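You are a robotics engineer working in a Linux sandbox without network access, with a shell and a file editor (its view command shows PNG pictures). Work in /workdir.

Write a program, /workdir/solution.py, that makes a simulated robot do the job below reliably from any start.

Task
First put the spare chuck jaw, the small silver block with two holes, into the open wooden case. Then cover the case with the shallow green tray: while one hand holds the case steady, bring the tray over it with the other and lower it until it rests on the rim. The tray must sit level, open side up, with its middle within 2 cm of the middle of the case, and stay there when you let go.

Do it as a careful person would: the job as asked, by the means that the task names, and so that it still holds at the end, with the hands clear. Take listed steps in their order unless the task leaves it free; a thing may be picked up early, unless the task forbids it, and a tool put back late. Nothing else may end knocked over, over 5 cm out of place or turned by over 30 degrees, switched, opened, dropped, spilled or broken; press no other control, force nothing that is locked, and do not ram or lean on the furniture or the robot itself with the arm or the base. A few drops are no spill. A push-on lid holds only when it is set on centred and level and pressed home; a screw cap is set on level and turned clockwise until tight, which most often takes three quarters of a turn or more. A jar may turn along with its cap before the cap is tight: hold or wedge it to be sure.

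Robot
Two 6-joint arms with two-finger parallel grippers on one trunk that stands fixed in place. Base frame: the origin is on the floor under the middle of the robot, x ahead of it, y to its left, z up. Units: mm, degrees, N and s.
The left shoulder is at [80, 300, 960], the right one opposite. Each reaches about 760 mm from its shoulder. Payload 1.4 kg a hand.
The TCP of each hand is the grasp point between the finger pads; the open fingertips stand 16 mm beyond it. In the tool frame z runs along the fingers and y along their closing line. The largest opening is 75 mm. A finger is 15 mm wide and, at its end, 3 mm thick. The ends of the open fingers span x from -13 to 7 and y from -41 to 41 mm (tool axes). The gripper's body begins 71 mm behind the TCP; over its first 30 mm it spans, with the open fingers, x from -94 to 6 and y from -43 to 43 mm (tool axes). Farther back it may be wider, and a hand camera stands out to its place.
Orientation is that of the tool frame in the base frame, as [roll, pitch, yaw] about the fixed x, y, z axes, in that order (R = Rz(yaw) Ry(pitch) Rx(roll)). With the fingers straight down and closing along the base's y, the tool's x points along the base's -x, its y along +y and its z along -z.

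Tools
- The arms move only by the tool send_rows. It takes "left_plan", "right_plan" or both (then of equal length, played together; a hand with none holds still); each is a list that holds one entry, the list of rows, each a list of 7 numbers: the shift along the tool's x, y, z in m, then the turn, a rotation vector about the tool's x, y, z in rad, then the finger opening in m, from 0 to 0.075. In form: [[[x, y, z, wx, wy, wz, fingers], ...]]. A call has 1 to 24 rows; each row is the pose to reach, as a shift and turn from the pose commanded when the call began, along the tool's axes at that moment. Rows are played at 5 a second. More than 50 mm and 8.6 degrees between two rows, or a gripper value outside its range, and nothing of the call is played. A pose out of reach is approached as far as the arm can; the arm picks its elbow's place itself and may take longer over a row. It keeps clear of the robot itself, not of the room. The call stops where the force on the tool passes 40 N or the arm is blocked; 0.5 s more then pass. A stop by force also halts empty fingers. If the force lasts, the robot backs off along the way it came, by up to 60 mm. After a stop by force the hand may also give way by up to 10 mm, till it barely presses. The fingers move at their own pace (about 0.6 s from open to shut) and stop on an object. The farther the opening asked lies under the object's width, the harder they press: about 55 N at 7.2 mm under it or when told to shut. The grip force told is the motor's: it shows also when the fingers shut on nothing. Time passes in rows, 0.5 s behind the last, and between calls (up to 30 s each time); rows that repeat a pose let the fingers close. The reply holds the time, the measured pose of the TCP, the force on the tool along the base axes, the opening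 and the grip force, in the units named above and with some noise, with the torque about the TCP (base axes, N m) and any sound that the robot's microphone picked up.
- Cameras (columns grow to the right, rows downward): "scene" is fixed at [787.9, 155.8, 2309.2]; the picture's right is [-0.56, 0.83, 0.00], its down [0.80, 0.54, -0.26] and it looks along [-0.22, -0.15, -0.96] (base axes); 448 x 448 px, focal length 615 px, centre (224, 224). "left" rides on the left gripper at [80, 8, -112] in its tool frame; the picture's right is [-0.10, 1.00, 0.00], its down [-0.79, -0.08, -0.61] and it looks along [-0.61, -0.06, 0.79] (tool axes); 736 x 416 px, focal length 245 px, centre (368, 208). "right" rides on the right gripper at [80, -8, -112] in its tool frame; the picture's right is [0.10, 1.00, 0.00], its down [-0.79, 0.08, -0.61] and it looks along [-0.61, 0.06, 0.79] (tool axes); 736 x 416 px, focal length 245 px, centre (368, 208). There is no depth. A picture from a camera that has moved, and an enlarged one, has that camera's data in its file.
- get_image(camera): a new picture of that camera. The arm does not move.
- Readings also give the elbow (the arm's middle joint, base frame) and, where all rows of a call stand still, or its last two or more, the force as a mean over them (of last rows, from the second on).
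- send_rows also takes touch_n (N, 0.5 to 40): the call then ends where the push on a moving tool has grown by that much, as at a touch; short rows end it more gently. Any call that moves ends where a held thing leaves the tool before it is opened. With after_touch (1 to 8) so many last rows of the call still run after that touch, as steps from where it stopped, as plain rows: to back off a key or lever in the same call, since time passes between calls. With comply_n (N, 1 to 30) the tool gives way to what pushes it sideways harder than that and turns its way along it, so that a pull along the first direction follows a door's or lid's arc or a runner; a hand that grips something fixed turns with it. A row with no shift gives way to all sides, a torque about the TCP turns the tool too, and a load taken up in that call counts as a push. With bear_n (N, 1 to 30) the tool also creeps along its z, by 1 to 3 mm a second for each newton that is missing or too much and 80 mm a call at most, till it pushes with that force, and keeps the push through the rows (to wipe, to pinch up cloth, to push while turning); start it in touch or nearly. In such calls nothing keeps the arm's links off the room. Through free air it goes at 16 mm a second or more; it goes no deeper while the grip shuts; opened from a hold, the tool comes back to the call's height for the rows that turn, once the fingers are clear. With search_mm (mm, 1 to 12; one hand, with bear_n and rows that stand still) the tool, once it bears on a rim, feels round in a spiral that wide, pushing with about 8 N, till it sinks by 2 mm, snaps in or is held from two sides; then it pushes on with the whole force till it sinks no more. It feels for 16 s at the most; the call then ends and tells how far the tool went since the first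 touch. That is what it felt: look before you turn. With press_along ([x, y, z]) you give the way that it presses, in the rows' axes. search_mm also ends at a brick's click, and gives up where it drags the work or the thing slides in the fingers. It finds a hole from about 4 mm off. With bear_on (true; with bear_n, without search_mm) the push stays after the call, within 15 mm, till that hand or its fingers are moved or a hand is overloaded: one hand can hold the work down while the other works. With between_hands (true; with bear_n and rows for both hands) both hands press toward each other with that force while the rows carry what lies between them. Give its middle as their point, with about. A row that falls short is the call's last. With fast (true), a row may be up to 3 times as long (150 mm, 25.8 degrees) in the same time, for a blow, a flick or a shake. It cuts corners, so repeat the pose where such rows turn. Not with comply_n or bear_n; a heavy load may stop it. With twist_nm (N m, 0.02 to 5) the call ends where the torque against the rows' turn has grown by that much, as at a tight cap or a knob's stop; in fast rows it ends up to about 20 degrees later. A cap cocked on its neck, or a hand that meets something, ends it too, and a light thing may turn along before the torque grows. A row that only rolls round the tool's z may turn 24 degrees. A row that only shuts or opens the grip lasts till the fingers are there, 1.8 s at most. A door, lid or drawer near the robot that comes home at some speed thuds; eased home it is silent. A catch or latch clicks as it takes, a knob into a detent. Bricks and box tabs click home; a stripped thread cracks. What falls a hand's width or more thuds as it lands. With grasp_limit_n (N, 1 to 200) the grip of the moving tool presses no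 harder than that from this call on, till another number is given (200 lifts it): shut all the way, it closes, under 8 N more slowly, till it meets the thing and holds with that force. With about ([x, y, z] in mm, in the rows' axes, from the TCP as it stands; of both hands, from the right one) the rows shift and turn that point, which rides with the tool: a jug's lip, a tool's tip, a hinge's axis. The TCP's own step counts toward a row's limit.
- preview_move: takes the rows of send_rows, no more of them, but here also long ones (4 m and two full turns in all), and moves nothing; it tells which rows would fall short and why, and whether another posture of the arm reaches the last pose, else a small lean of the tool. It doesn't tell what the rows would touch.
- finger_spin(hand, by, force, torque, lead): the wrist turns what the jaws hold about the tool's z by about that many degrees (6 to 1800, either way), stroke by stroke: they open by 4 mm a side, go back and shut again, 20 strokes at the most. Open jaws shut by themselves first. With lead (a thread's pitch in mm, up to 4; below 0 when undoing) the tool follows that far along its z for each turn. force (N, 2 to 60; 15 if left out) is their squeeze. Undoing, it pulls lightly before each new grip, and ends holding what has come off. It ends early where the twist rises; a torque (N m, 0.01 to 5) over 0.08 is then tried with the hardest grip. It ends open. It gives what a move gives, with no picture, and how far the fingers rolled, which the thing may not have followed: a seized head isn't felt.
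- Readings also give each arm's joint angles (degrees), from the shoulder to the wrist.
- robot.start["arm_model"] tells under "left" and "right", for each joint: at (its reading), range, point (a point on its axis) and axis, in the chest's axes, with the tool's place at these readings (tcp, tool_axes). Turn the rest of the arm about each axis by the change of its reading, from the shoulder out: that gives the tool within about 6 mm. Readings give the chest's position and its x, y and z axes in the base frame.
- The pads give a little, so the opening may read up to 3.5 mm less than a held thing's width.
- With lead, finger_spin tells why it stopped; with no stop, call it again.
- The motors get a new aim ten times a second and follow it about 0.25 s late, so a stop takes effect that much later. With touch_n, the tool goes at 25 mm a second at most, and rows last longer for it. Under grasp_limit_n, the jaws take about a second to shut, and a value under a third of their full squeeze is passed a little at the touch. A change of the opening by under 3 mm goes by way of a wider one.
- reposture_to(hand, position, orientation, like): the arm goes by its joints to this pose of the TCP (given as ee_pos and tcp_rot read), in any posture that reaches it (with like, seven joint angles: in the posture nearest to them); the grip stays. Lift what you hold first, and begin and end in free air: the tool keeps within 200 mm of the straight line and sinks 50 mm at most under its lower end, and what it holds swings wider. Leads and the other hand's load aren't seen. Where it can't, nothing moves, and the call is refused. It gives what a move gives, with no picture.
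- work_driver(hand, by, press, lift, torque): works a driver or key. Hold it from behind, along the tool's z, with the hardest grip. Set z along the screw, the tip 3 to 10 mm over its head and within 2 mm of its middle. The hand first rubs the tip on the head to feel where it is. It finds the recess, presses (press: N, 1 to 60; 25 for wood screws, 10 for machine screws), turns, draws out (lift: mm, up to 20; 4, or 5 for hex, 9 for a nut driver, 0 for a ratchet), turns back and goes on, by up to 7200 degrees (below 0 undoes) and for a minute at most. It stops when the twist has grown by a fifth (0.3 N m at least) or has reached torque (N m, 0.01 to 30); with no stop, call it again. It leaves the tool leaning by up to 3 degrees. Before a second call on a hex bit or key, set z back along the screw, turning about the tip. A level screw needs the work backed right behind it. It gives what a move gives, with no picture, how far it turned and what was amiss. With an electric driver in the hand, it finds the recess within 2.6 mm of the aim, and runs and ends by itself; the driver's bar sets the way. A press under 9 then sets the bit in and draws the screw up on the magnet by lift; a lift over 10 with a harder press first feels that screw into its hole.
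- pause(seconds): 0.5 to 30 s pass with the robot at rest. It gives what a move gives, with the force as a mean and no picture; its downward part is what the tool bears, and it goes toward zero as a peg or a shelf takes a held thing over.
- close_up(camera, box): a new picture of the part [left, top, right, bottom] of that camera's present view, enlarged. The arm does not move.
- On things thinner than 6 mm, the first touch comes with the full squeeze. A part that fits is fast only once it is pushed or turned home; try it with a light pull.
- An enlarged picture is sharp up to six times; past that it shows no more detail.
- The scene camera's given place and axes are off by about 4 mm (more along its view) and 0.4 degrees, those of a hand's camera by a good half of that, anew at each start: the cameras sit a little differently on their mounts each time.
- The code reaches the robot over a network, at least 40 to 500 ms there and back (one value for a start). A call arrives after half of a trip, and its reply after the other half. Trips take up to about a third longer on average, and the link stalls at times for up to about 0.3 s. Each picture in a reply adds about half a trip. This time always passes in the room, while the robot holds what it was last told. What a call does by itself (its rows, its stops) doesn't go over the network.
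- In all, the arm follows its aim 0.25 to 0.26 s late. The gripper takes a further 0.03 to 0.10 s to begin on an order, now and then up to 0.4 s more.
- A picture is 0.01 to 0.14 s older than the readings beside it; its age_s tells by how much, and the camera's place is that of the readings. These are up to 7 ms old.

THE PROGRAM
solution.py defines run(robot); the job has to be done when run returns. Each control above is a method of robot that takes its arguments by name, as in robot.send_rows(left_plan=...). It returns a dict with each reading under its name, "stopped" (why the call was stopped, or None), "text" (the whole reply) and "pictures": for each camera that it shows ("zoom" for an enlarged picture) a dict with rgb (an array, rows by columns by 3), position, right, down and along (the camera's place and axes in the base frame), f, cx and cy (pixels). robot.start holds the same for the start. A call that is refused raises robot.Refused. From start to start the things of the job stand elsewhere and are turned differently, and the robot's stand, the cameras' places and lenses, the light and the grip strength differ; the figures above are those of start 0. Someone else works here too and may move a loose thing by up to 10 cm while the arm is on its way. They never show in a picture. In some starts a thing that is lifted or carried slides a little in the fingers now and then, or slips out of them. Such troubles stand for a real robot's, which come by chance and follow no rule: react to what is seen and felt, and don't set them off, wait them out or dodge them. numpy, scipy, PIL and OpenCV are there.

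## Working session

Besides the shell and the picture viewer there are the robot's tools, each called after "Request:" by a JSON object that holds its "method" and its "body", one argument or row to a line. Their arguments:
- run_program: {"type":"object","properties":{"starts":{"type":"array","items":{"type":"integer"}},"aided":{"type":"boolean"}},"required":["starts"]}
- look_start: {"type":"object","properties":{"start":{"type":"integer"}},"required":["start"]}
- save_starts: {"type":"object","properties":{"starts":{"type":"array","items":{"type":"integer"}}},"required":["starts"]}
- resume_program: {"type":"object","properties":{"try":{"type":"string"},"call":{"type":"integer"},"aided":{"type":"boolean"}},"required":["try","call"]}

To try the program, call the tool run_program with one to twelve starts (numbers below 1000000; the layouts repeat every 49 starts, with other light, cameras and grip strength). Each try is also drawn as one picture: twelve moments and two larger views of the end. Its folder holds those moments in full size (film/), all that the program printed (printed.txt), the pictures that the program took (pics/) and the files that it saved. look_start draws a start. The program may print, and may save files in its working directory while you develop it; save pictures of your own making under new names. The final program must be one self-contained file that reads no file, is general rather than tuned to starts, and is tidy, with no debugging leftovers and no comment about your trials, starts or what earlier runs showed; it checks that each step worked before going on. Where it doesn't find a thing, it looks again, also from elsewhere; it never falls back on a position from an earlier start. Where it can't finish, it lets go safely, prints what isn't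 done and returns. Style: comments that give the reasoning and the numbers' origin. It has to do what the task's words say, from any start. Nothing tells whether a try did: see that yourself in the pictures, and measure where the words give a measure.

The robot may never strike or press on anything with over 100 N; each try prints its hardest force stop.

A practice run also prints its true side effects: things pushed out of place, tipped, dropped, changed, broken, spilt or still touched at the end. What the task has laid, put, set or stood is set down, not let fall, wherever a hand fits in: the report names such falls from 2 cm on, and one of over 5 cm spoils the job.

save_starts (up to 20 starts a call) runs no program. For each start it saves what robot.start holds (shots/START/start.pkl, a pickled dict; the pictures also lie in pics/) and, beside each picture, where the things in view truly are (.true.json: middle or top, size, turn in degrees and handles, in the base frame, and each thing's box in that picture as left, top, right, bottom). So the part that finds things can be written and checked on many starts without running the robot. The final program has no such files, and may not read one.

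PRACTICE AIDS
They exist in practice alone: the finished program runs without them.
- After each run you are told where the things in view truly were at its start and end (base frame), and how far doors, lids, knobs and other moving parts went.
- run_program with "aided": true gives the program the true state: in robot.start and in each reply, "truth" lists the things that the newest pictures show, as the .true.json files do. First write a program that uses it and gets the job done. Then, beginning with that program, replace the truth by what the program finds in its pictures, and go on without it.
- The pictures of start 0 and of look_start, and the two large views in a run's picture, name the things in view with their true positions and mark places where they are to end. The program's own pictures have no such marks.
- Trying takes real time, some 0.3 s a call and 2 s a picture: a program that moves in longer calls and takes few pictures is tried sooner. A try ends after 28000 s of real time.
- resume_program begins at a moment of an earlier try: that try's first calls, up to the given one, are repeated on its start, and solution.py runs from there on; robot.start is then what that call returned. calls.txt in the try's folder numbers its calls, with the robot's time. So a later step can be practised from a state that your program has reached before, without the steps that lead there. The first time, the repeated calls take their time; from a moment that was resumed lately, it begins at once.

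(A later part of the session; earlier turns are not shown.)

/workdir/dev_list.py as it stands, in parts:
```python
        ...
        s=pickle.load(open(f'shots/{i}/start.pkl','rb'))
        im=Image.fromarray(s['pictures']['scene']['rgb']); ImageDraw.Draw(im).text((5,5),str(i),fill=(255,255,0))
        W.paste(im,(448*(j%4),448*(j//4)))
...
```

View /workdir/pics/sheet0.png

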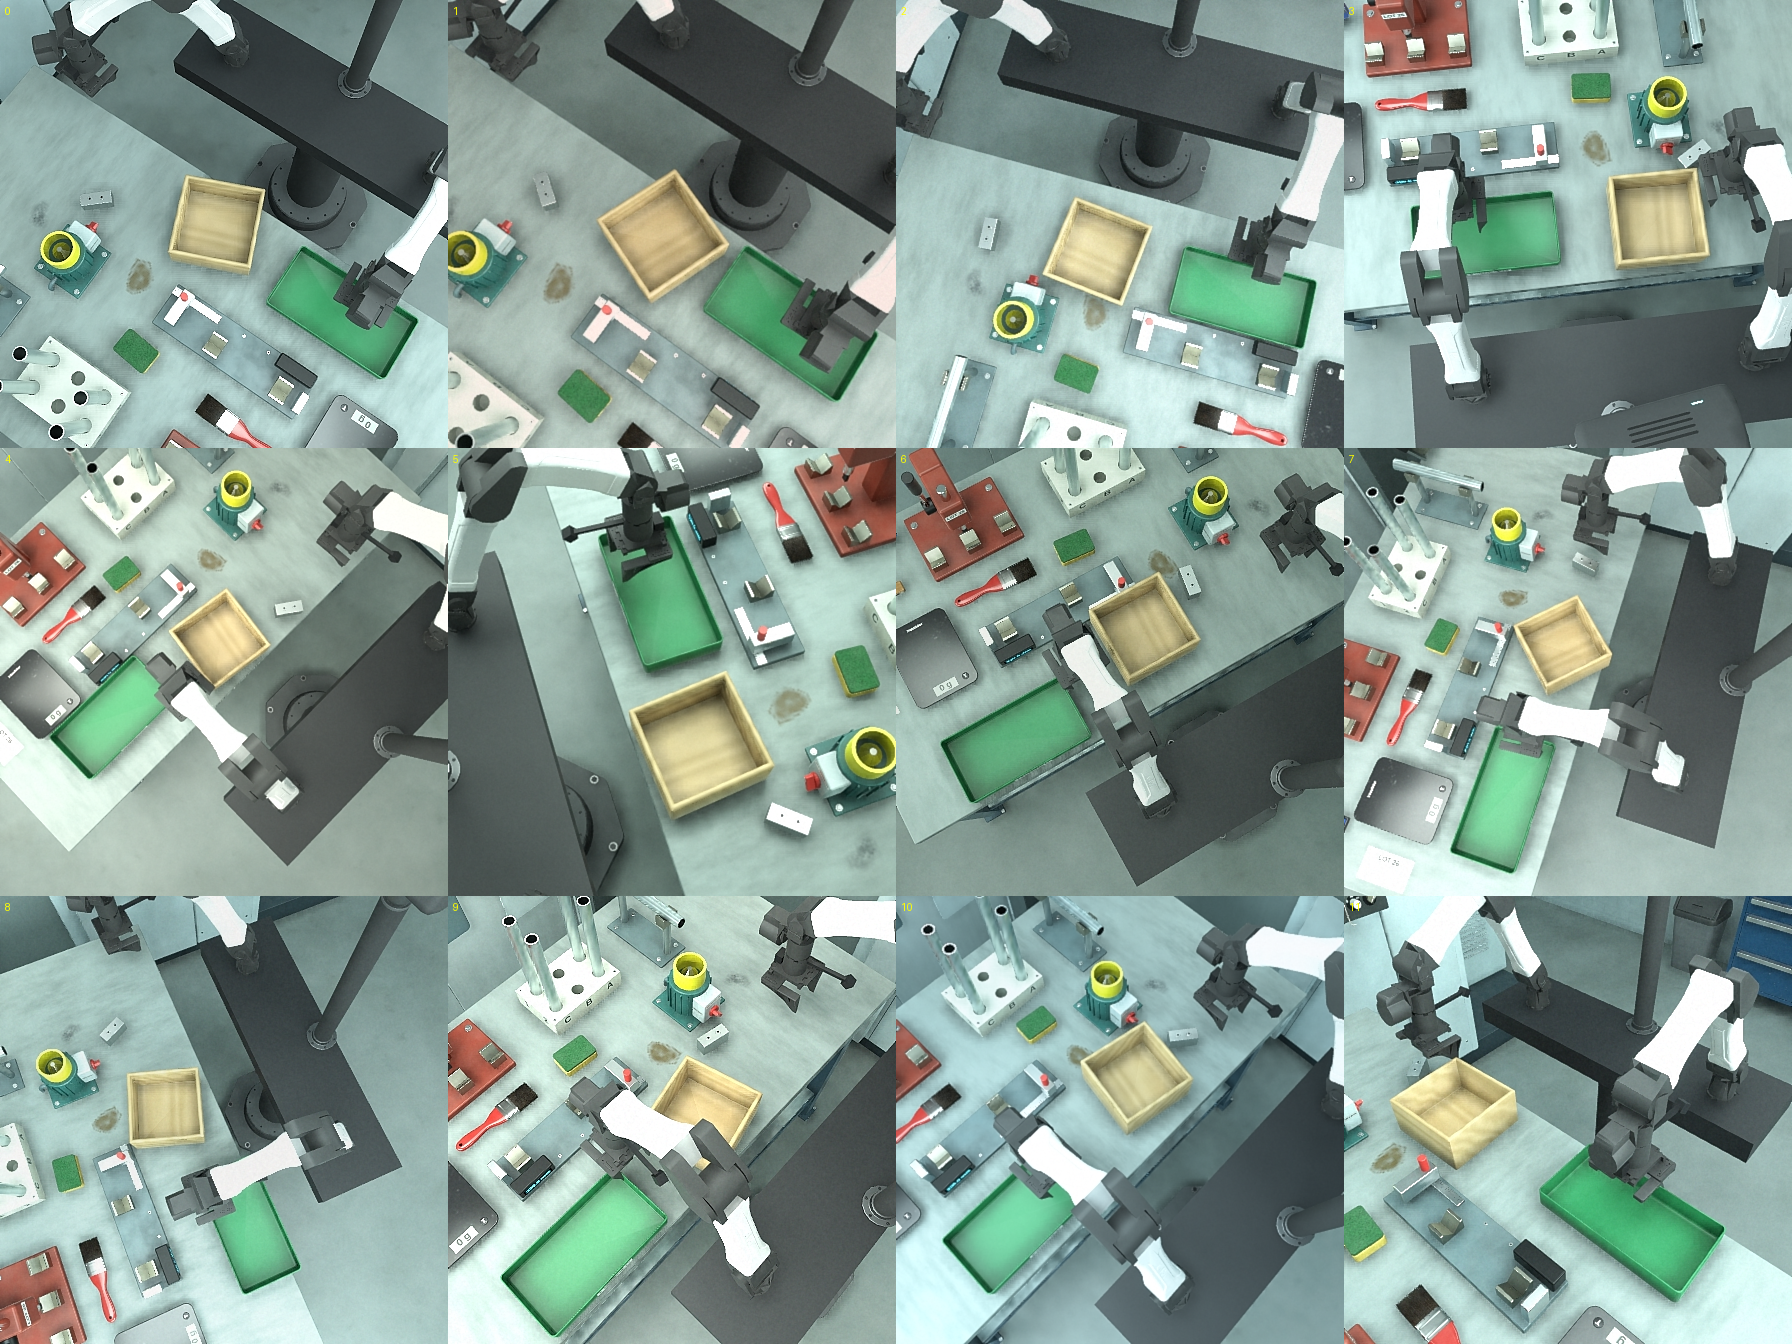

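View /workdir/pics/sheet12.png

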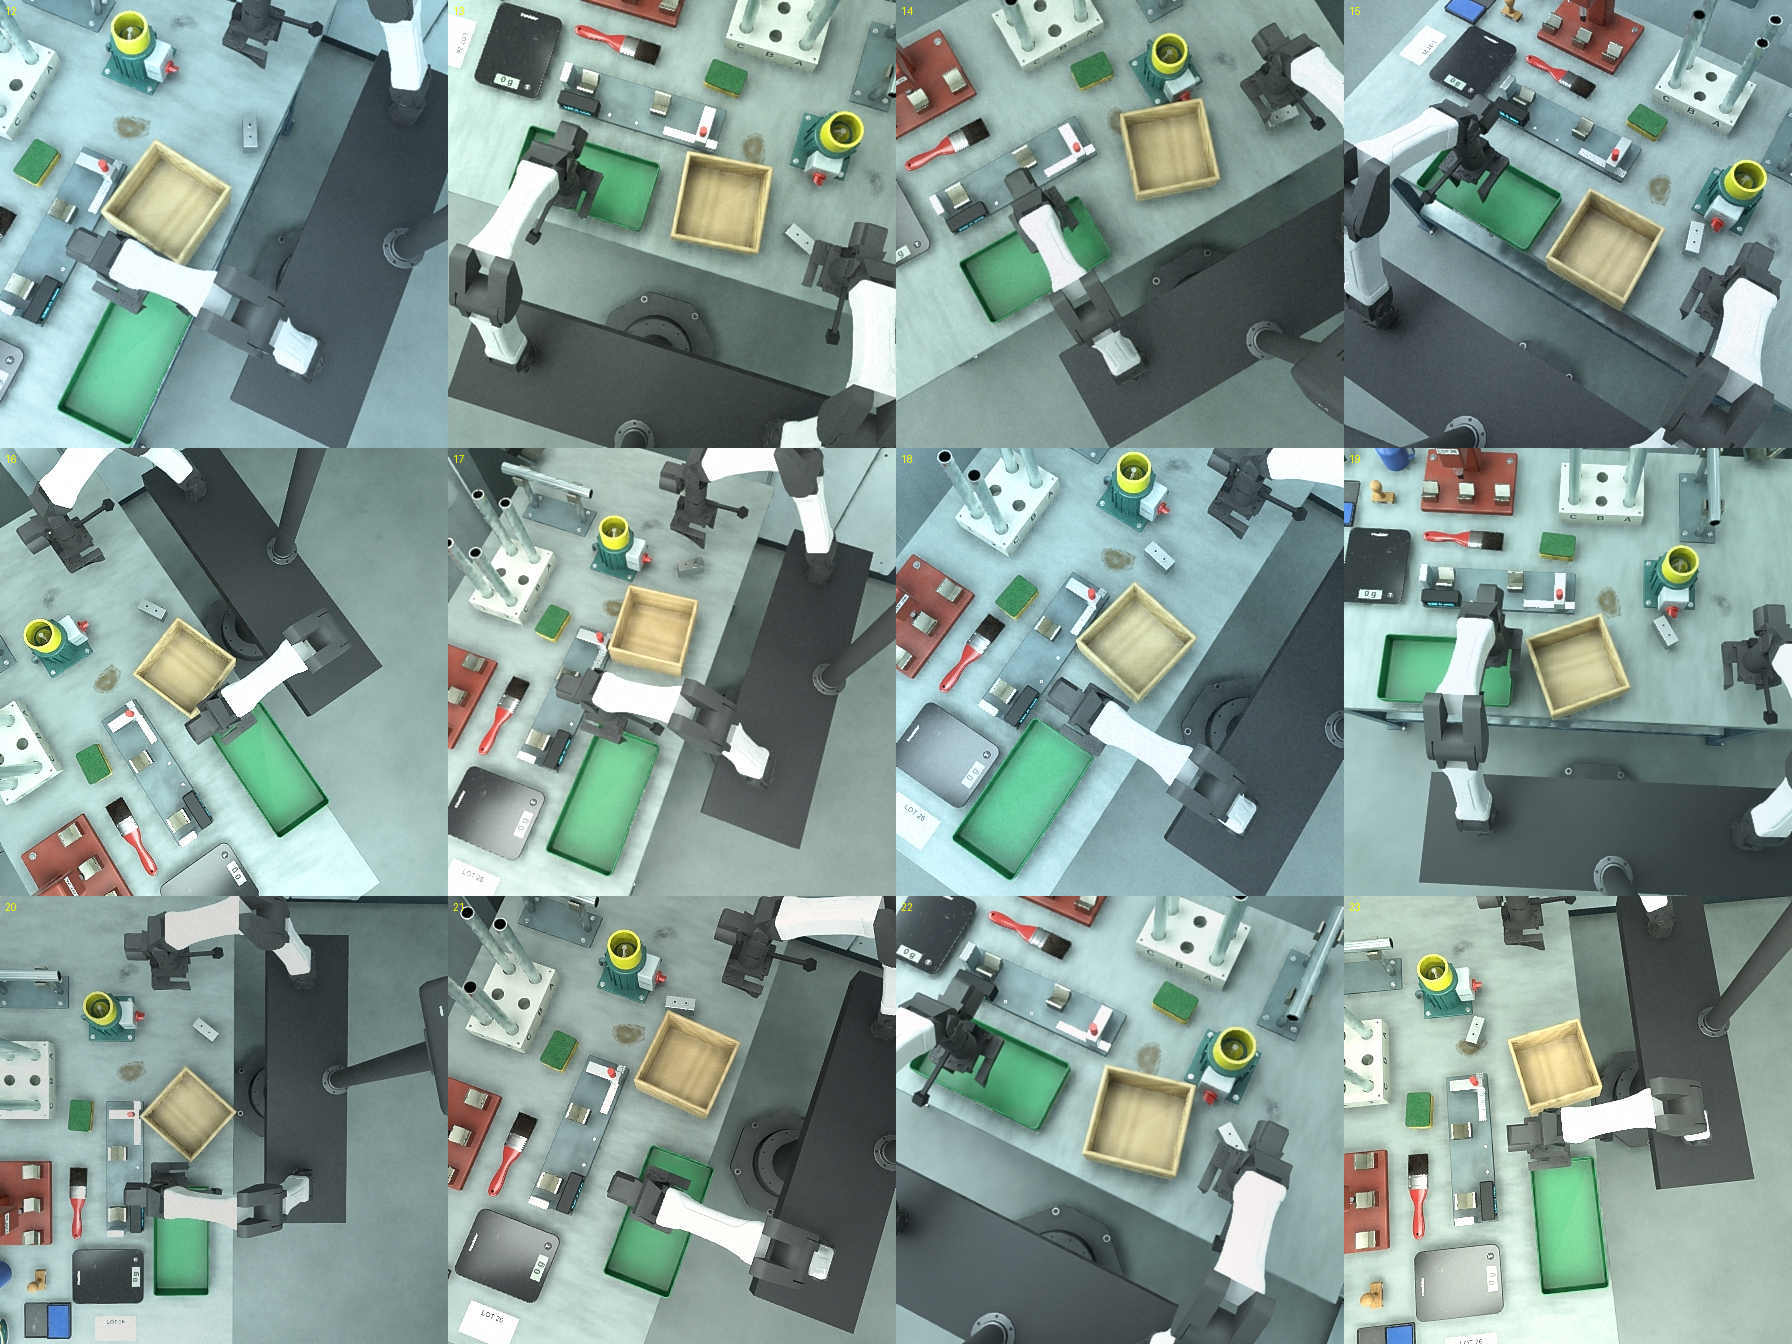

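View /workdir/pics/sheet24.png

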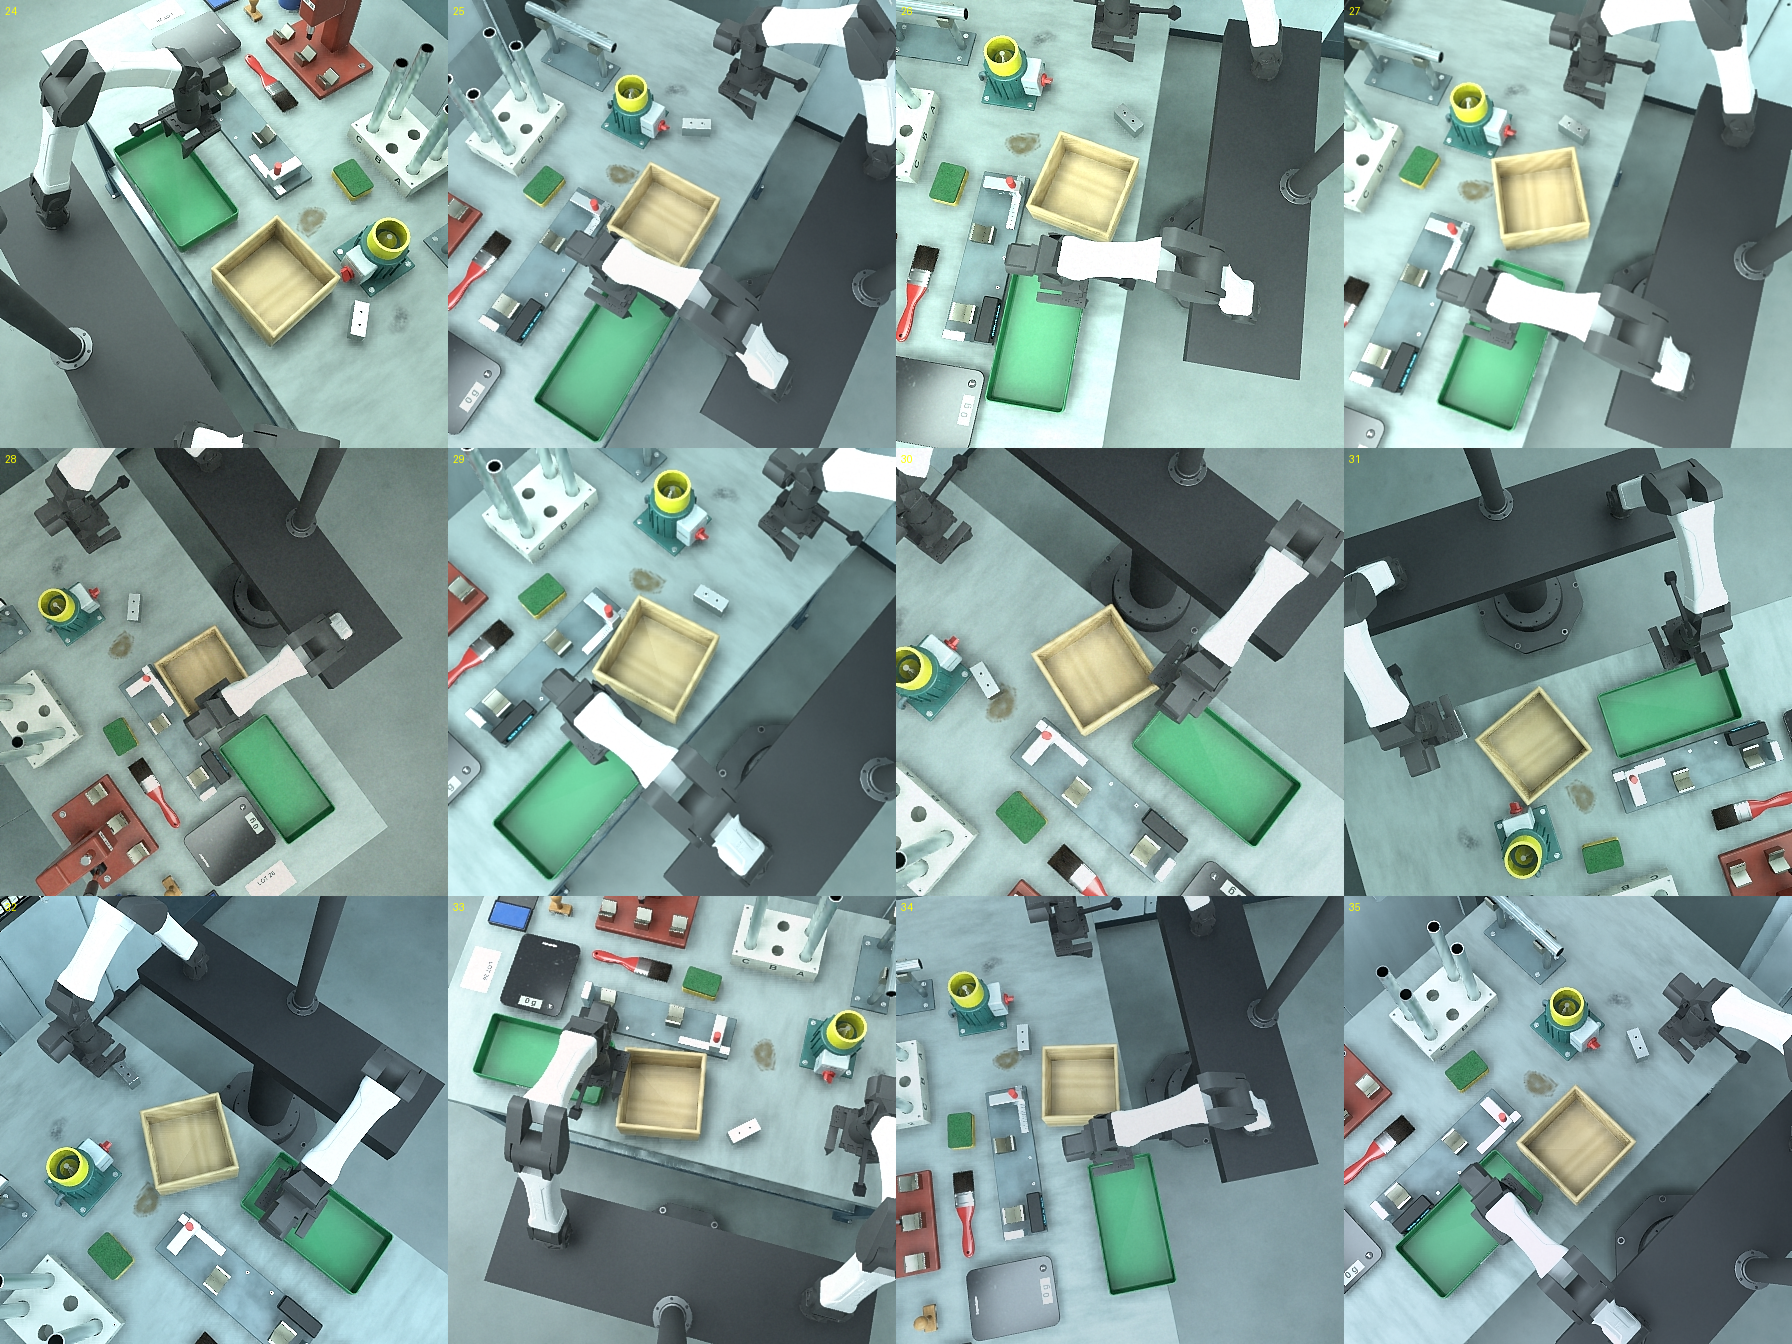

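View /workdir/pics/sheet36.png

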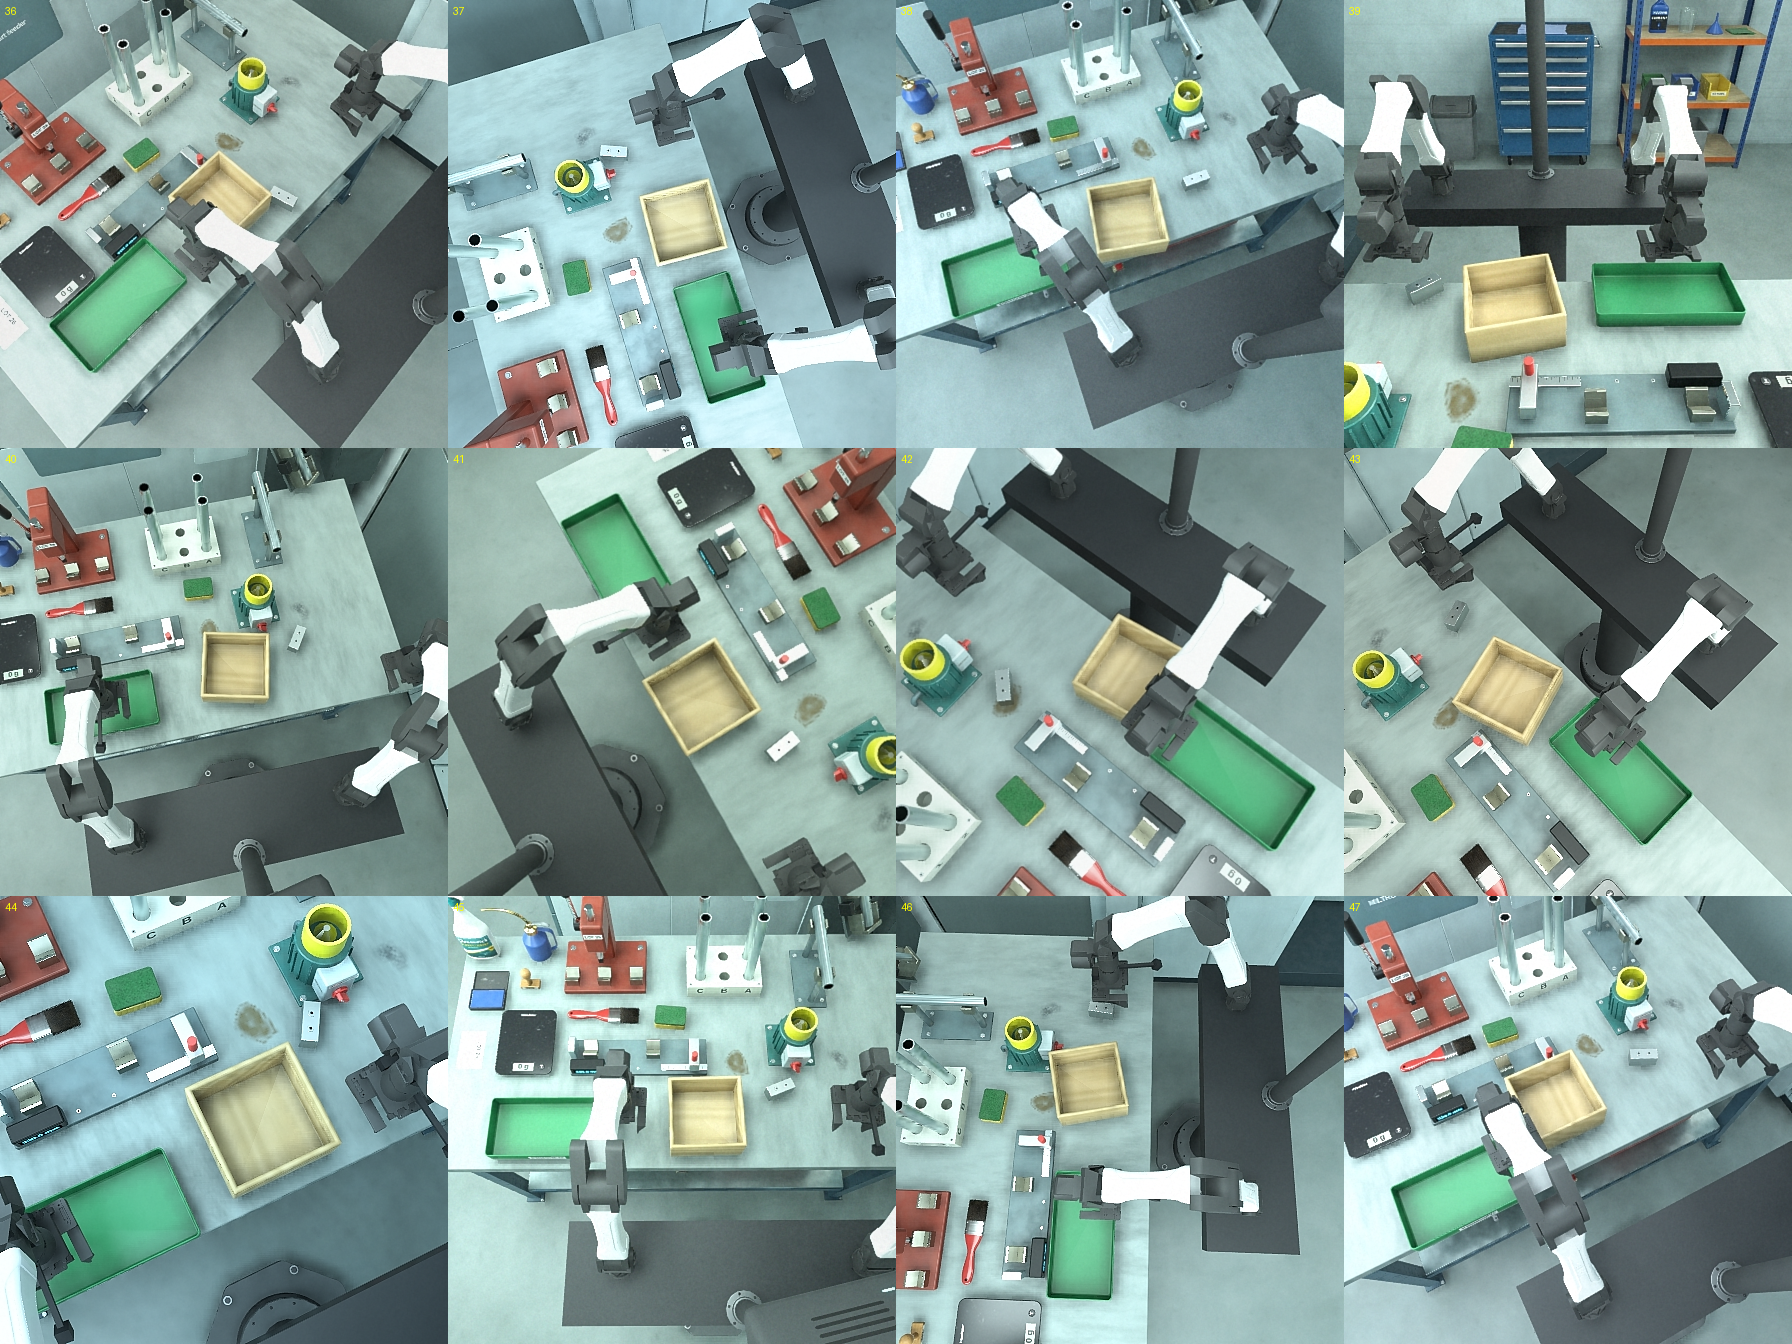

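```bash
cd /workdir; cat > solution.py <<'E'
import numpy as np, pickle
def show(r):
    print(r['text']); print({k:(v if k not in('text','pictures') else None) for k,v in r.items()}, {c:{a:(b if a!='rgb' else b.shape) for a,b in p.items()} for c,p in r['pictures'].items()}); print('-----')
def run(robot):
    r=robot.close_up(camera='scene',box=[160,165,275,280]); show(r)
    r=robot.close_up(camera='scene',box=[60,165,135,240]); show(r)
    r=robot.close_up(camera='scene',box=[260,235,425,400]); show(r)
    rows=[[0,0,-0.02*i,0,0,0,0.075] for i in range(1,5)]
    r=robot.preview_move(left_plan=[rows]); show(r)
    r=robot.preview_move(left_plan=[[[0,0,-0.3,0,0,0,0.075]]]); show(r)
    r=robot.send_rows(left_plan=[rows],right_plan=[rows]); show(r)
    r=robot.pause(seconds=1); show(r)
    r=robot.get_image(camera='left'); show(r)
    r=robot.reposture_to(hand='right',position=[400,-20,1050],orientation=[-90,0,0]); show(r)
    r=robot.get_image(camera='right'); show(r)
    r=robot.get_image(camera='scene')
E
```

```text
(no output)
```

Request:
{"method": "run_program", "body": {
  "starts": [0],
  "aided": true
}}

```text
start 0: the program ran to its end; ended at 6 s after 11 calls; force stops 0; side effects: none; picture: runs/004_start0/film.png
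truly, at the start (base frame, mm): soft chuck jaw middle [581.0, -379.0, 820.0], turned 132.0 degrees; small wooden case middle [471.0, -83.0, 849.0], turned -67.0 degrees; finished parts tray middle [478.0, 282.0, 822.0], turned -90.0 degrees; parts scale tare button middle [664.0, 405.0, 819.0], slid to -0.0 (shut 0.0, open 2.0); parts scale middle [750.0, 460.0, 809.0], turned -90.0 degrees; deburrer switch middle [648.0, -340.0, 842.0], turned to -40.0 degrees (shut -40.0, open 40.0)
truly, at the end (base frame, mm): soft chuck jaw middle [581.0, -379.0, 820.0], turned 132.0 degrees; small wooden case middle [471.0, -83.0, 849.0], turned -67.0 degrees; finished parts tray middle [478.0, 282.0, 822.0], turned -90.0 degrees; parts scale tare button middle [664.0, 405.0, 819.0], slid to -0.0 (shut 0.0, open 2.0); gauge slide middle [688.0, -45.0, 845.0], slid to 0.0 (shut 0.0, open 56.0); parts scale middle [750.0, 460.0, 809.0], turned -90.0 degrees; deburrer switch middle [648.0, -340.0, 842.0], turned to -40.0 degrees (shut -40.0, open 40.0)
truly, parts that move: parts scale tare button slides from 0 (shut) to 2 (open) mm: -0 at the start, -0 to -0 on the way, -0 at the end; deburrer switch turns from -40 (shut) to 40 (open) degrees: -40 at the start, -40 to -40 on the way, -40 at the end; gauge slide slides from 0 (shut) to 56 (open) mm: 0 at the start, 0 to 0 on the way, 0 at the end
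 200.0, 98.0], 'yaw': -67.0, 'tilt': 0, 'foot_top_z': [800.0, 898.0]}, {'name': 'finished parts tray', 'centre': [478.0, 282.0, 822.0], 'size': [330.0, 170.0, 45.0], 'yaw': -90.0, 'tilt': 0, 'foot_top_z': [800.0, 845.0]}, {'name': 'parts scale tare button', 'centre': [664.0, 405.0, 819.0], 'handles': [[664.0, 405.0, 821.0]], 'moves': 'slides', 'axis': [0.0, 0.0, -1.0], 'now': -0.0, 'shut_open': [0.0, 2.0]}, {'name': 'gauge slide', 'centre': [688.0, -45.0, 845.0], 'handles': [[665.0, -45.0, 880.0]], 'moves': 'slides', 'axis': [0.0, 1.0, 0.0], 'now': 0.0, 'shut_open': [0.0, 56.0]}, {'name': 'parts scale', 'centre': [750.0, 460.0, 809.0], 'size': [170.0, 220.0, 18.0], 'yaw': -90.0, 'tilt': 0, 'foot_top_z': [800.0, 818.0]}, {'name': 'deburrer switch', 'centre': [648.0, -340.0, 842.0], 'handles': [[641.0, -340.0, 842.0]], 'moves': 'turns', 'axis': [1.0, 0.0, 0.0], 'pivot': [658.0, -340.0, 842.0], 'now': -40.0, 'shut_open': [-40.0, 40.0]}], 'pictures': None} {}
-----
taken
{'stopped': None, 'text': None, 'taken': '', 'truth': [{'name': 'soft chuck jaw', 'centre': [581.0, -379.0, 820.0], 'size': [78.0, 32.0, 40.0], 'yaw': 132.0, 'tilt': 0, 'foot_top_z': [800.0, 840.0]}, {'name': 'small wooden case', 'centre': [471.0, -83.0, 849.0], 'size': [200.0, 200.0, 98.0], 'yaw': -67.0, 'tilt': 0, 'foot_top_z': [800.0, 898.0]}, {'name': 'finished parts tray', 'centre': [478.0, 282.0, 822.0], 'size': [330.0, 170.0, 45.0], 'yaw': -90.0, 'tilt': 0, 'foot_top_z': [800.0, 845.0]}, {'name': 'parts scale tare button', 'centre': [664.0, 405.0, 819.0], 'handles': [[664.0, 405.0, 821.0]], 'moves': 'slides', 'axis': [0.0, 0.0, -1.0], 'now': -0.0, 'shut_open': [0.0, 2.0]}, {'name': 'gauge slide', 'centre': [688.0, -45.0, 845.0], 'handles': [[665.0, -45.0, 880.0]], 'moves': 'slides', 'axis': [0.0, 1.0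, 0.0], 'now': 0.0, 'shut_open': [0.0, 56.0]}, {'name': 'parts scale', 'centre': [750.0, 460.0, 809.0], 'size': [170.0, 220.0, 18.0], 'yaw': -90.0, 'tilt': 0, 'foot_top_z': [800.0, 818.0]}, {'name': 'deburrer switch', 'centre': [648.0, -340.0, 842.0], 'handles': [[641.0, -340.0, 842.0]], 'moves': 'turns', 'axis': [1.0, 0.0, 0.0], 'pivot': [658.0, -340.0, 842.0], 'now': -40.0, 'shut_open': [-40.0, 40.0]}], 'pictures': None} {'right': {'position': array([ 482.7, -131.4, 1056.9]), 'right': array([ 0.0901, -0.0019, -0.9959]), 'down': array([-0.7901, -0.6089, -0.0703]), 'along': array([-0.6063,  0.7932, -0.0563]), 'f': 244.9, 'cx': 368.0, 'cy': 208.0, 'age_s': 0.052, 'rgb': (416, 736, 3)}}
-----
```

```bash
cd /workdir; ls runs/004_start0 runs/004_start0/*/; cat runs/004_start0/calls.txt; grep -v "^{'stopped\|^{'" runs/004_start0/printed.txt | cut -c1-400; grep "^{'" runs/004_start0/printed.txt | sed "s/'truth': .*'pictures'/.../" | cut -c1-900 | sed -n '1p;4,7p'
```

```text
runs/004_start0:
calls.txt
film
film.png
pics
printed.txt
solution.py

runs/004_start0/film/:
00_0s.png
01_0s.png
02_5s.png
03_5s.png
04_5s.png
05_5s.png
06_6s.png
07_6s.png
08_6s.png
09_6s.png
10_6s.png
11_6s.png

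runs/004_start0/pics/:
000_left.json
000_left.png
000_right.json
000_right.png
000_scene.json
000_scene.png
001_zoom.json
001_zoom.png
002_zoom.json
002_zoom.png
003_zoom.json
003_zoom.png
008_left.json
008_left.png
011_right.json
011_right.png
012_scene.json
012_scene.png
1 0.1 s close_up
2 0.2 s close_up
3 0.3 s close_up
4 0.5 s preview_move
5 0.6 s preview_move
6 2.0 s send_rows
7 3.6 s pause
8 3.7 s get_image
9 5.4 s reposture_to
10 5.5 s get_image
11 5.7 s get_image
3.90 times; it has an f, cx and cy of its own
-----
5.97 times; it has an f, cx and cy of its own
-----
2.72 times; it has an f, cx and cy of its own
-----
every row is in reach
-----
left hand would fall short: row 1 (row 1: joint 4 at its end (1 is at the shoulder); short by 178.0 mm and 0.0 degrees; no clear posture reaches the last pose from here)
-----
time: 2.0
left_ee_pos: [394.8, 302.7, 960.5]
left_tcp_rot: [179.7, -1.5, 179.9]
left_force: [-3.4, 0.7, -4.7]
left_wrist_torque: [0.0, -0.08, -0.04]
left_grip_width: 74.9
left_gripper_force: 0.0
left_joint angles: [-0.2, 25.3, 0.0, 78.3, 77.9, 90.3, -0.3]
left_elbow: [192.9, 300.0, 1199.0]
right_ee_pos: [292.8, -563.0, 962.0]
right_tcp_rot: [-179.7, -0.7, 179.8]
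right_force: [0.1, -0.4, -2.7]
right_wrist_torque: [-0.03, -0.07, -0.01]
right_grip_width: 74.9
right_gripper_force: 0.0
right_joint angles: [-43.3, 24.8, 0.0, 78.5, 77.0, 90.7, -43.1]
right_elbow: [154.9, -390.0, 1200.1]
left joints allow a turn about the tool's z of: [120.0, -120.0]
right joints allow a turn about the tool's z of: [170.0, -70.0]
chest position: [-0.0, 0.3, 959.9]
chest axes: [[1.0, 0.0, 0.0], [0.0, 1.0, 0.0], [0.0, 0.0, 1.0]]
-----
time: 3.6
left_ee_pos: [395.0, 303.1, 960.7]
left_tcp_rot: [179.7, -1.4, 179.9]
left_force: [0.5, 0.1, -1.7]
left_mean force: [0.29, 0.22, -1.87]
left_wrist_torque: [-0.04, 0.0, -0.02]
left_grip_width: 74.9
left_gripper_force: 0.0
left_joint angles: [-0.3, 25.2, 0.0, 78.3, 77.8, 90.3, -0.4]
left_elbow: [191.9, 300.8, 1199.2]
right_ee_pos: [293.1, -563.0, 962.0]
right_tcp_rot: [-179.6, -0.6, 179.9]
right_force: [0.3, 0.5, -0.9]
right_mean force: [0.5, 0.12, -1.66]
right_wrist_torque: [-0.05, -0.02, 0.01]
right_grip_width: 74.9
right_gripper_force: 0.0
right_joint angles: [-43.2, 24.8, 0.0, 78.5, 76.9, 90.7, -43.1]
right_elbow: [154.9, -390.0, 1200.1]
chest position: [-0.0, 0.3, 959.9]
chest axes: [[1.0, 0.0, 0.0], [0.0, 1.0, 0.0], [0.0, 0.0, 1.0]]
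-----
taken
-----
time: 5.4
left_ee_pos: [395.0, 303.1, 960.8]
left_tcp_rot: [179.7, -1.4, 179.9]
left_force: [0.3, 0.1, -2.4]
left_wrist_torque: [0.0, -0.05, -0.01]
left_grip_width: 74.9
left_gripper_force: 0.0
left_joint angles: [-0.3, 25.2, 0.0, 78.3, 77.8, 90.3, -0.3]
left_elbow: [191.9, 300.8, 1199.2]
right_ee_pos: [403.5, -19.7, 1048.7]
right_tcp_rot: [-90.1, 0.4, -0.2]
right_force: [4.7, 1.5, -0.7]
right_wrist_torque: [0.01, 0.15, -0.06]
right_grip_width: 74.9
right_gripper_force: 0.0
right_joint angles: [20.9, 8.9, 0.0, 137.6, -56.2, 21.1, -89.9]
right_elbow: [117.2, -278.0, 1221.0]
chest position: [-0.1, 0.3, 959.9]
chest axes: [[1.0, 0.0, 0.0], [0.0, 1.0, 0.0], [0.0, 0.0, 1.0]]
-----
taken
-----
{'stopped': None, 'text': None, '3.90 times; it has an f, cx and cy of its own': '', ...: None} {'zoom': {'position': array([ 787.9,  155.8, 2309.2]), 'right': array([-0.5628,  0.8266,  0.    ]), 'down': array([ 0.7974,  0.5429, -0.2633]), 'along': array([-0.2176, -0.1482, -0.9647]), 'f': 2397.5, 'cx': 249.3, 'cy': 229.8, 'age_s': 0.033, 'rgb': (448, 448, 3)}}
{'stopped': None, 'text': None, 'every row is in reach': '', ...: None} {}
{'stopped': None, 'text': None, 'left hand would fall short': 'row 1 (row 1: joint 4 at its end (1 is at the shoulder); short by 178.0 mm and 0.0 degrees; no clear posture reaches the last pose from here)', ...: None} {}
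{'stopped': None, 'text': None, 'time': 2.0, 'left_ee_pos': [394.8, 302.7, 960.5], 'left_tcp_rot': [179.7, -1.5, 179.9], 'left_force': [-3.4, 0.7, -4.7], 'left_wrist_torque': [0.0, -0.08, -0.04], 'left_grip_width': 74.9, 'left_gripper_force': 0.0, 'left_joint angles': [-0.2, 25.3, 0.0, 78.3, 77.9, 90.3, -0.3], 'left_elbow': [192.9, 300.0, 1199.0], 'right_ee_pos': [292.8, -563.0, 962.0], 'right_tcp_rot': [-179.7, -0.7, 179.8], 'right_force': [0.1, -0.4, -2.7], 'right_wrist_torque': [-0.03, -0.07, -0.01], 'right_grip_width': 74.9, 'right_gripper_force': 0.0, 'right_joint angles': [-43.3, 24.8, 0.0, 78.5, 77.0, 90.7, -43.1], 'right_elbow': [154.9, -390.0, 1200.1], "left joints allow a turn about the tool's z of": [120.0, -120.0], "right joints allow a turn about the tool's z of": [170.0, -70.0], 'chest position': [-0.0, 0.3, 959.9], 'chest axes': [[1.0, 0.0, 0.0], [0.0, 1.0, 0.0], [0.0, 0.0
{'stopped': None, 'text': None, 'time': 3.6, 'left_ee_pos': [395.0, 303.1, 960.7], 'left_tcp_rot': [179.7, -1.4, 179.9], 'left_force': [0.5, 0.1, -1.7], 'left_mean force': [0.29, 0.22, -1.87], 'left_wrist_torque': [-0.04, 0.0, -0.02], 'left_grip_width': 74.9, 'left_gripper_force': 0.0, 'left_joint angles': [-0.3, 25.2, 0.0, 78.3, 77.8, 90.3, -0.4], 'left_elbow': [191.9, 300.8, 1199.2], 'right_ee_pos': [293.1, -563.0, 962.0], 'right_tcp_rot': [-179.6, -0.6, 179.9], 'right_force': [0.3, 0.5, -0.9], 'right_mean force': [0.5, 0.12, -1.66], 'right_wrist_torque': [-0.05, -0.02, 0.01], 'right_grip_width': 74.9, 'right_gripper_force': 0.0, 'right_joint angles': [-43.2, 24.8, 0.0, 78.5, 76.9, 90.7, -43.1], 'right_elbow': [154.9, -390.0, 1200.1], 'chest position': [-0.0, 0.3, 959.9], 'chest axes': [[1.0, 0.0, 0.0], [0.0, 1.0, 0.0], [0.0, 0.0, 1.0]], ...: None} {}
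```

```bash
cd /workdir; cat > dev_sheet.py <<'E'
import sys
from PIL import Image
# usage: out cols scale files...
out=sys.argv[1]; cols=int(sys.argv[2]); sc=float(sys.argv[3]); ims=[Image.open(f).convert('RGB') for f in sys.argv[4:]]
ims=[i.resize((int(i.width*sc),int(i.height*sc)),Image.LANCZOS) if sc!=1 else i for i in ims]
w=max(i.width for i in ims); h=max(i.height for i in ims)
W=Image.new('RGB',(w*cols,h*((len(ims)+cols-1)//cols)))
for k,i in enumerate(ims): W.paste(i,(w*(k%cols),h*(k//cols)))
W.save(out)
E
cd runs/004_start0/pics; python3 /workdir/dev_sheet.py /workdir/pics/a.png 4 1 001_zoom.png 002_zoom.png 003_zoom.png 012_scene.png;  python3 /workdir/dev_sheet.py /workdir/pics/b.png 2 1 008_left.png 011_right.png
```

```text
(no output)
```

View /workdir/pics/a.png

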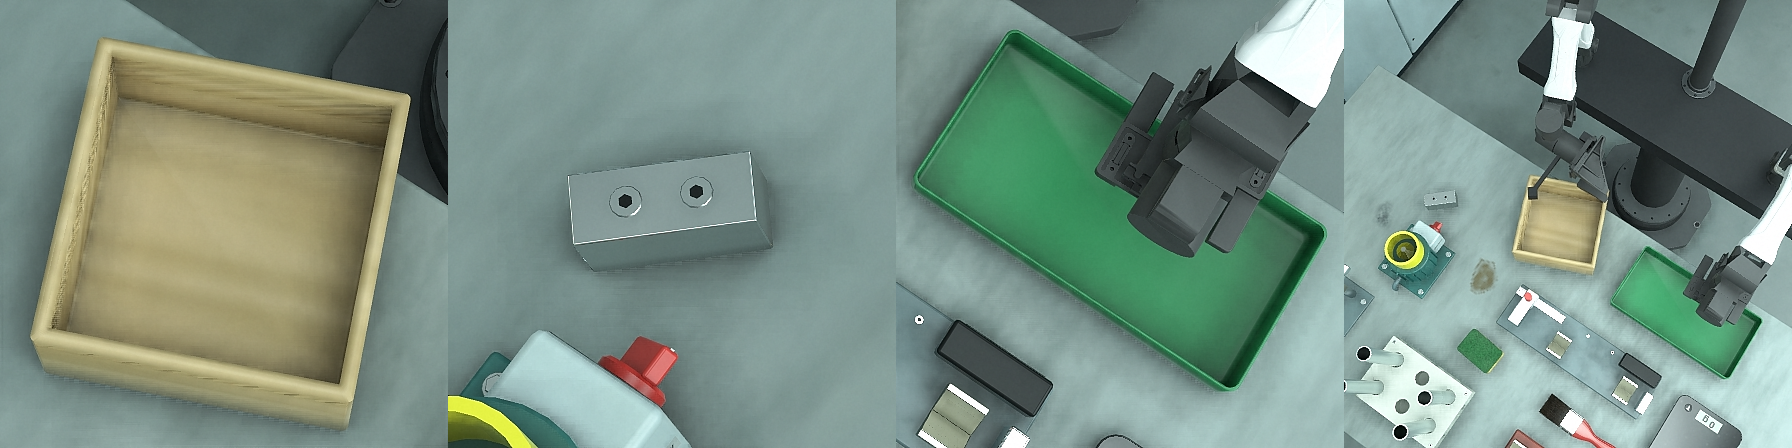

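View /workdir/pics/b.png

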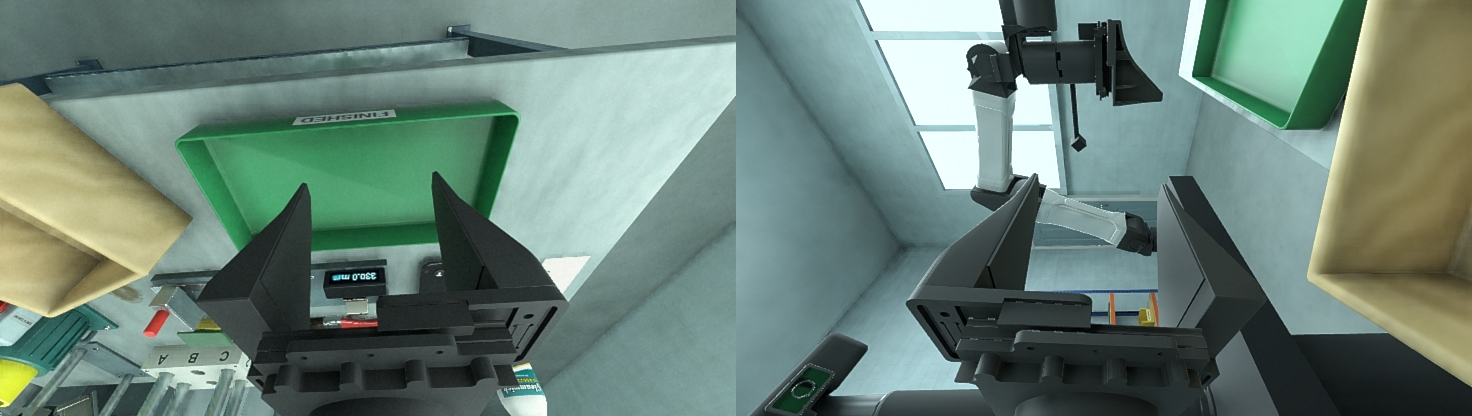

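```bash
cd /workdir; cat > dev_kin.py <<'E'
import numpy as np, pickle
from scipy.spatial.transform import Rotation as Rot
def rv(v): return Rot.from_rotvec(v).as_matrix()
def rpy(a): return Rot.from_euler('xyz',a,degrees=True).as_matrix()
class Kin:
    def __init__(s,start,hand):
        m=start['arm_model'][hand]; k=[0,1,3,4,5,6]
        C=np.array(start['chest position']);
        s.at=np.array(m['at'])[k]; s.rng=np.array(m['range'])[k]; s.pt=np.array(m['point'])[k]+C; s.ax=np.array(m['axis'])[k]
        s.ax/=np.linalg.norm(s.ax,axis=1)[:,None]
        s.tcp=np.array(m['tcp'])+C; s.R=np.array(m['tool_axes']).T
    def fk(s,q):
        R=np.eye(3); t=np.zeros(3); P=[];A=[]
        for i in range(6):
            P.append(R@s.pt[i]+t); A.append(R@s.ax[i])
            Ri=rv(s.ax[i]*np.radians(q[i]-s.at[i])); t=R@(s.pt[i]-Ri@s.pt[i])+t; R=R@Ri
        return R@s.tcp+t,R@s.R,np.array(P),np.array(A)
if __name__=='__main__':
    np.set_printoptions(precision=2,suppress=True)
    st=pickle.load(open('shots/0/start.pkl','rb'))
    k=Kin(st,'right')
    p,R,P,A=k.fk([20.9, 8.9, 137.6, -56.2, 21.1, -89.9]); print(p,Rot.from_matrix(R).as_euler('xyz',degrees=True),'read [403.5, -19.7, 1048.7] [-90.1, 0.4, -0.2]')
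    for h in ['left','right']:
        k=Kin(st,h); p,R,P,A=k.fk([0,0,90,0,90,0]); print(h,p,'\n',R,'\n',P,'\n',A)
E
python3 dev_kin.py
cat > solution.py <<'E'
import numpy as np, pickle
def run(robot):
    L=[]
    r=robot.send_rows(left_plan=[[[0,0,-0.02*i,0,0,0,0.075] for i in range(1,5)]],right_plan=[[[0,0,-0.02*i,0,0,0,0.075] for i in range(1,5)]])
    r=robot.reposture_to(hand='right',position=[400,-60,1060],orientation=[-90,0,37])
    for yaw,g in [(180,0.075),(90,0.075),(90,0.0),(270,0.0)]:
        r=robot.reposture_to(hand='left',position=[400,300,960],orientation=[180,0,yaw])
        r=robot.send_rows(left_plan=[[[0,0,0,0,0,0,g]]*5])
        p=robot.get_image(camera='right')['pictures']['right']
        d=np.array(r['left_ee_pos'])+[0,0,100]-p['position']
        u=p['cx']+p['f']*d@p['right']/(d@p['along']); v=p['cy']+p['f']*d@p['down']/(d@p['along'])
        print(u,v)
        z=robot.close_up(camera='right',box=[int(max(0,u-110)),int(max(0,v-90)),int(u+110),int(v+90)])
        L.append((r,p,z['pictures']['zoom']))
    pickle.dump(L,open('grip.pkl','wb'))
E
```

```text
[ 403.57  -19.37 1048.47] [-90.11   0.38  -0.2 ] read [403.5, -19.7, 1048.7] [-90.1, 0.4, -0.2]
left [ 565.33  300.31 1239.92] 
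 [[-0.  0.  1.]
 [-0.  1.  0.]
 [-1. -0. -0.]] 
 [[  60.    300.3   919.  ]
 [  80.    300.3   959.9 ]
 [  79.96  300.32 1223.89]
 [ 325.01  300.34 1283.94]
 [ 399.04  300.35 1323.36]
 [ 434.32  300.33 1283.9 ]] 
 [[ 0.  0. -1.]
 [-0.  1.  0.]
 [-0.  1.  0.]
 [-0.  1.  0.]
 [ 0.  0.  1.]
 [-1. -0.  0.]]
right [ 565.33 -299.72 1239.89] 
 [[ 0.  0.  1.]
 [-0.  1.  0.]
 [-1. -0.  0.]] 
 [[  60.   -299.7   919.  ]
 [  79.95 -299.68  959.9 ]
 [  79.94 -299.71 1223.95]
 [ 325.03 -299.65 1283.94]
 [ 399.01 -299.7  1323.43]
 [ 434.33 -299.69 1283.87]] 
 [[ 0.  0.  1.]
 [ 0.  1.  0.]
 [ 0.  1. -0.]
 [ 0.  1. -0.]
 [ 0. -0. -1.]
 [ 1.  0.  0.]]
```

Request:
{"method": "run_program", "body": {
  "starts": [0]
}}

```text
start 0: the program crashed; ended at 2 s after 2 calls; force stops 0; side effects: none; picture: runs/005_start0/film.png
truly, at the start (base frame, mm): soft chuck jaw middle [581.0, -379.0, 820.0], turned 132.0 degrees; small wooden case middle [471.0, -83.0, 849.0], turned -67.0 degrees; finished parts tray middle [478.0, 282.0, 822.0], turned -90.0 degrees; parts scale tare button middle [664.0, 405.0, 819.0], slid to -0.0 (shut 0.0, open 2.0); parts scale middle [750.0, 460.0, 809.0], turned -90.0 degrees; deburrer switch middle [648.0, -340.0, 842.0], turned to -40.0 degrees (shut -40.0, open 40.0)
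truly, at the end (base frame, mm): soft chuck jaw middle [581.0, -379.0, 820.0], turned 132.0 degrees; small wooden case middle [471.0, -83.0, 849.0], turned -67.0 degrees; finished parts tray middle [478.0, 282.0, 822.0], turned -90.0 degrees; parts scale tare button middle [664.0, 405.0, 819.0], slid to -0.0 (shut 0.0, open 2.0); parts scale middle [750.0, 460.0, 809.0], turned -90.0 degrees; deburrer switch middle [648.0, -340.0, 842.0], turned to -40.0 degrees (shut -40.0, open 40.0)
truly, parts that move: parts scale tare button slides from 0 (shut) to 2 (open) mm: -0 at the start, -0 to -0 on the way, -0 at the end; deburrer switch turns from -40 (shut) to 40 (open) degrees: -40 at the start, -40 to -40 on the way, -40 at the end
Traceback (most recent call last):
  File "solution.py", line 5, in run
    r=robot.reposture_to(hand='right',position=[400,-60,1060],orientation=[-90,0,37])
Refused: it found no way there; nothing moved
```

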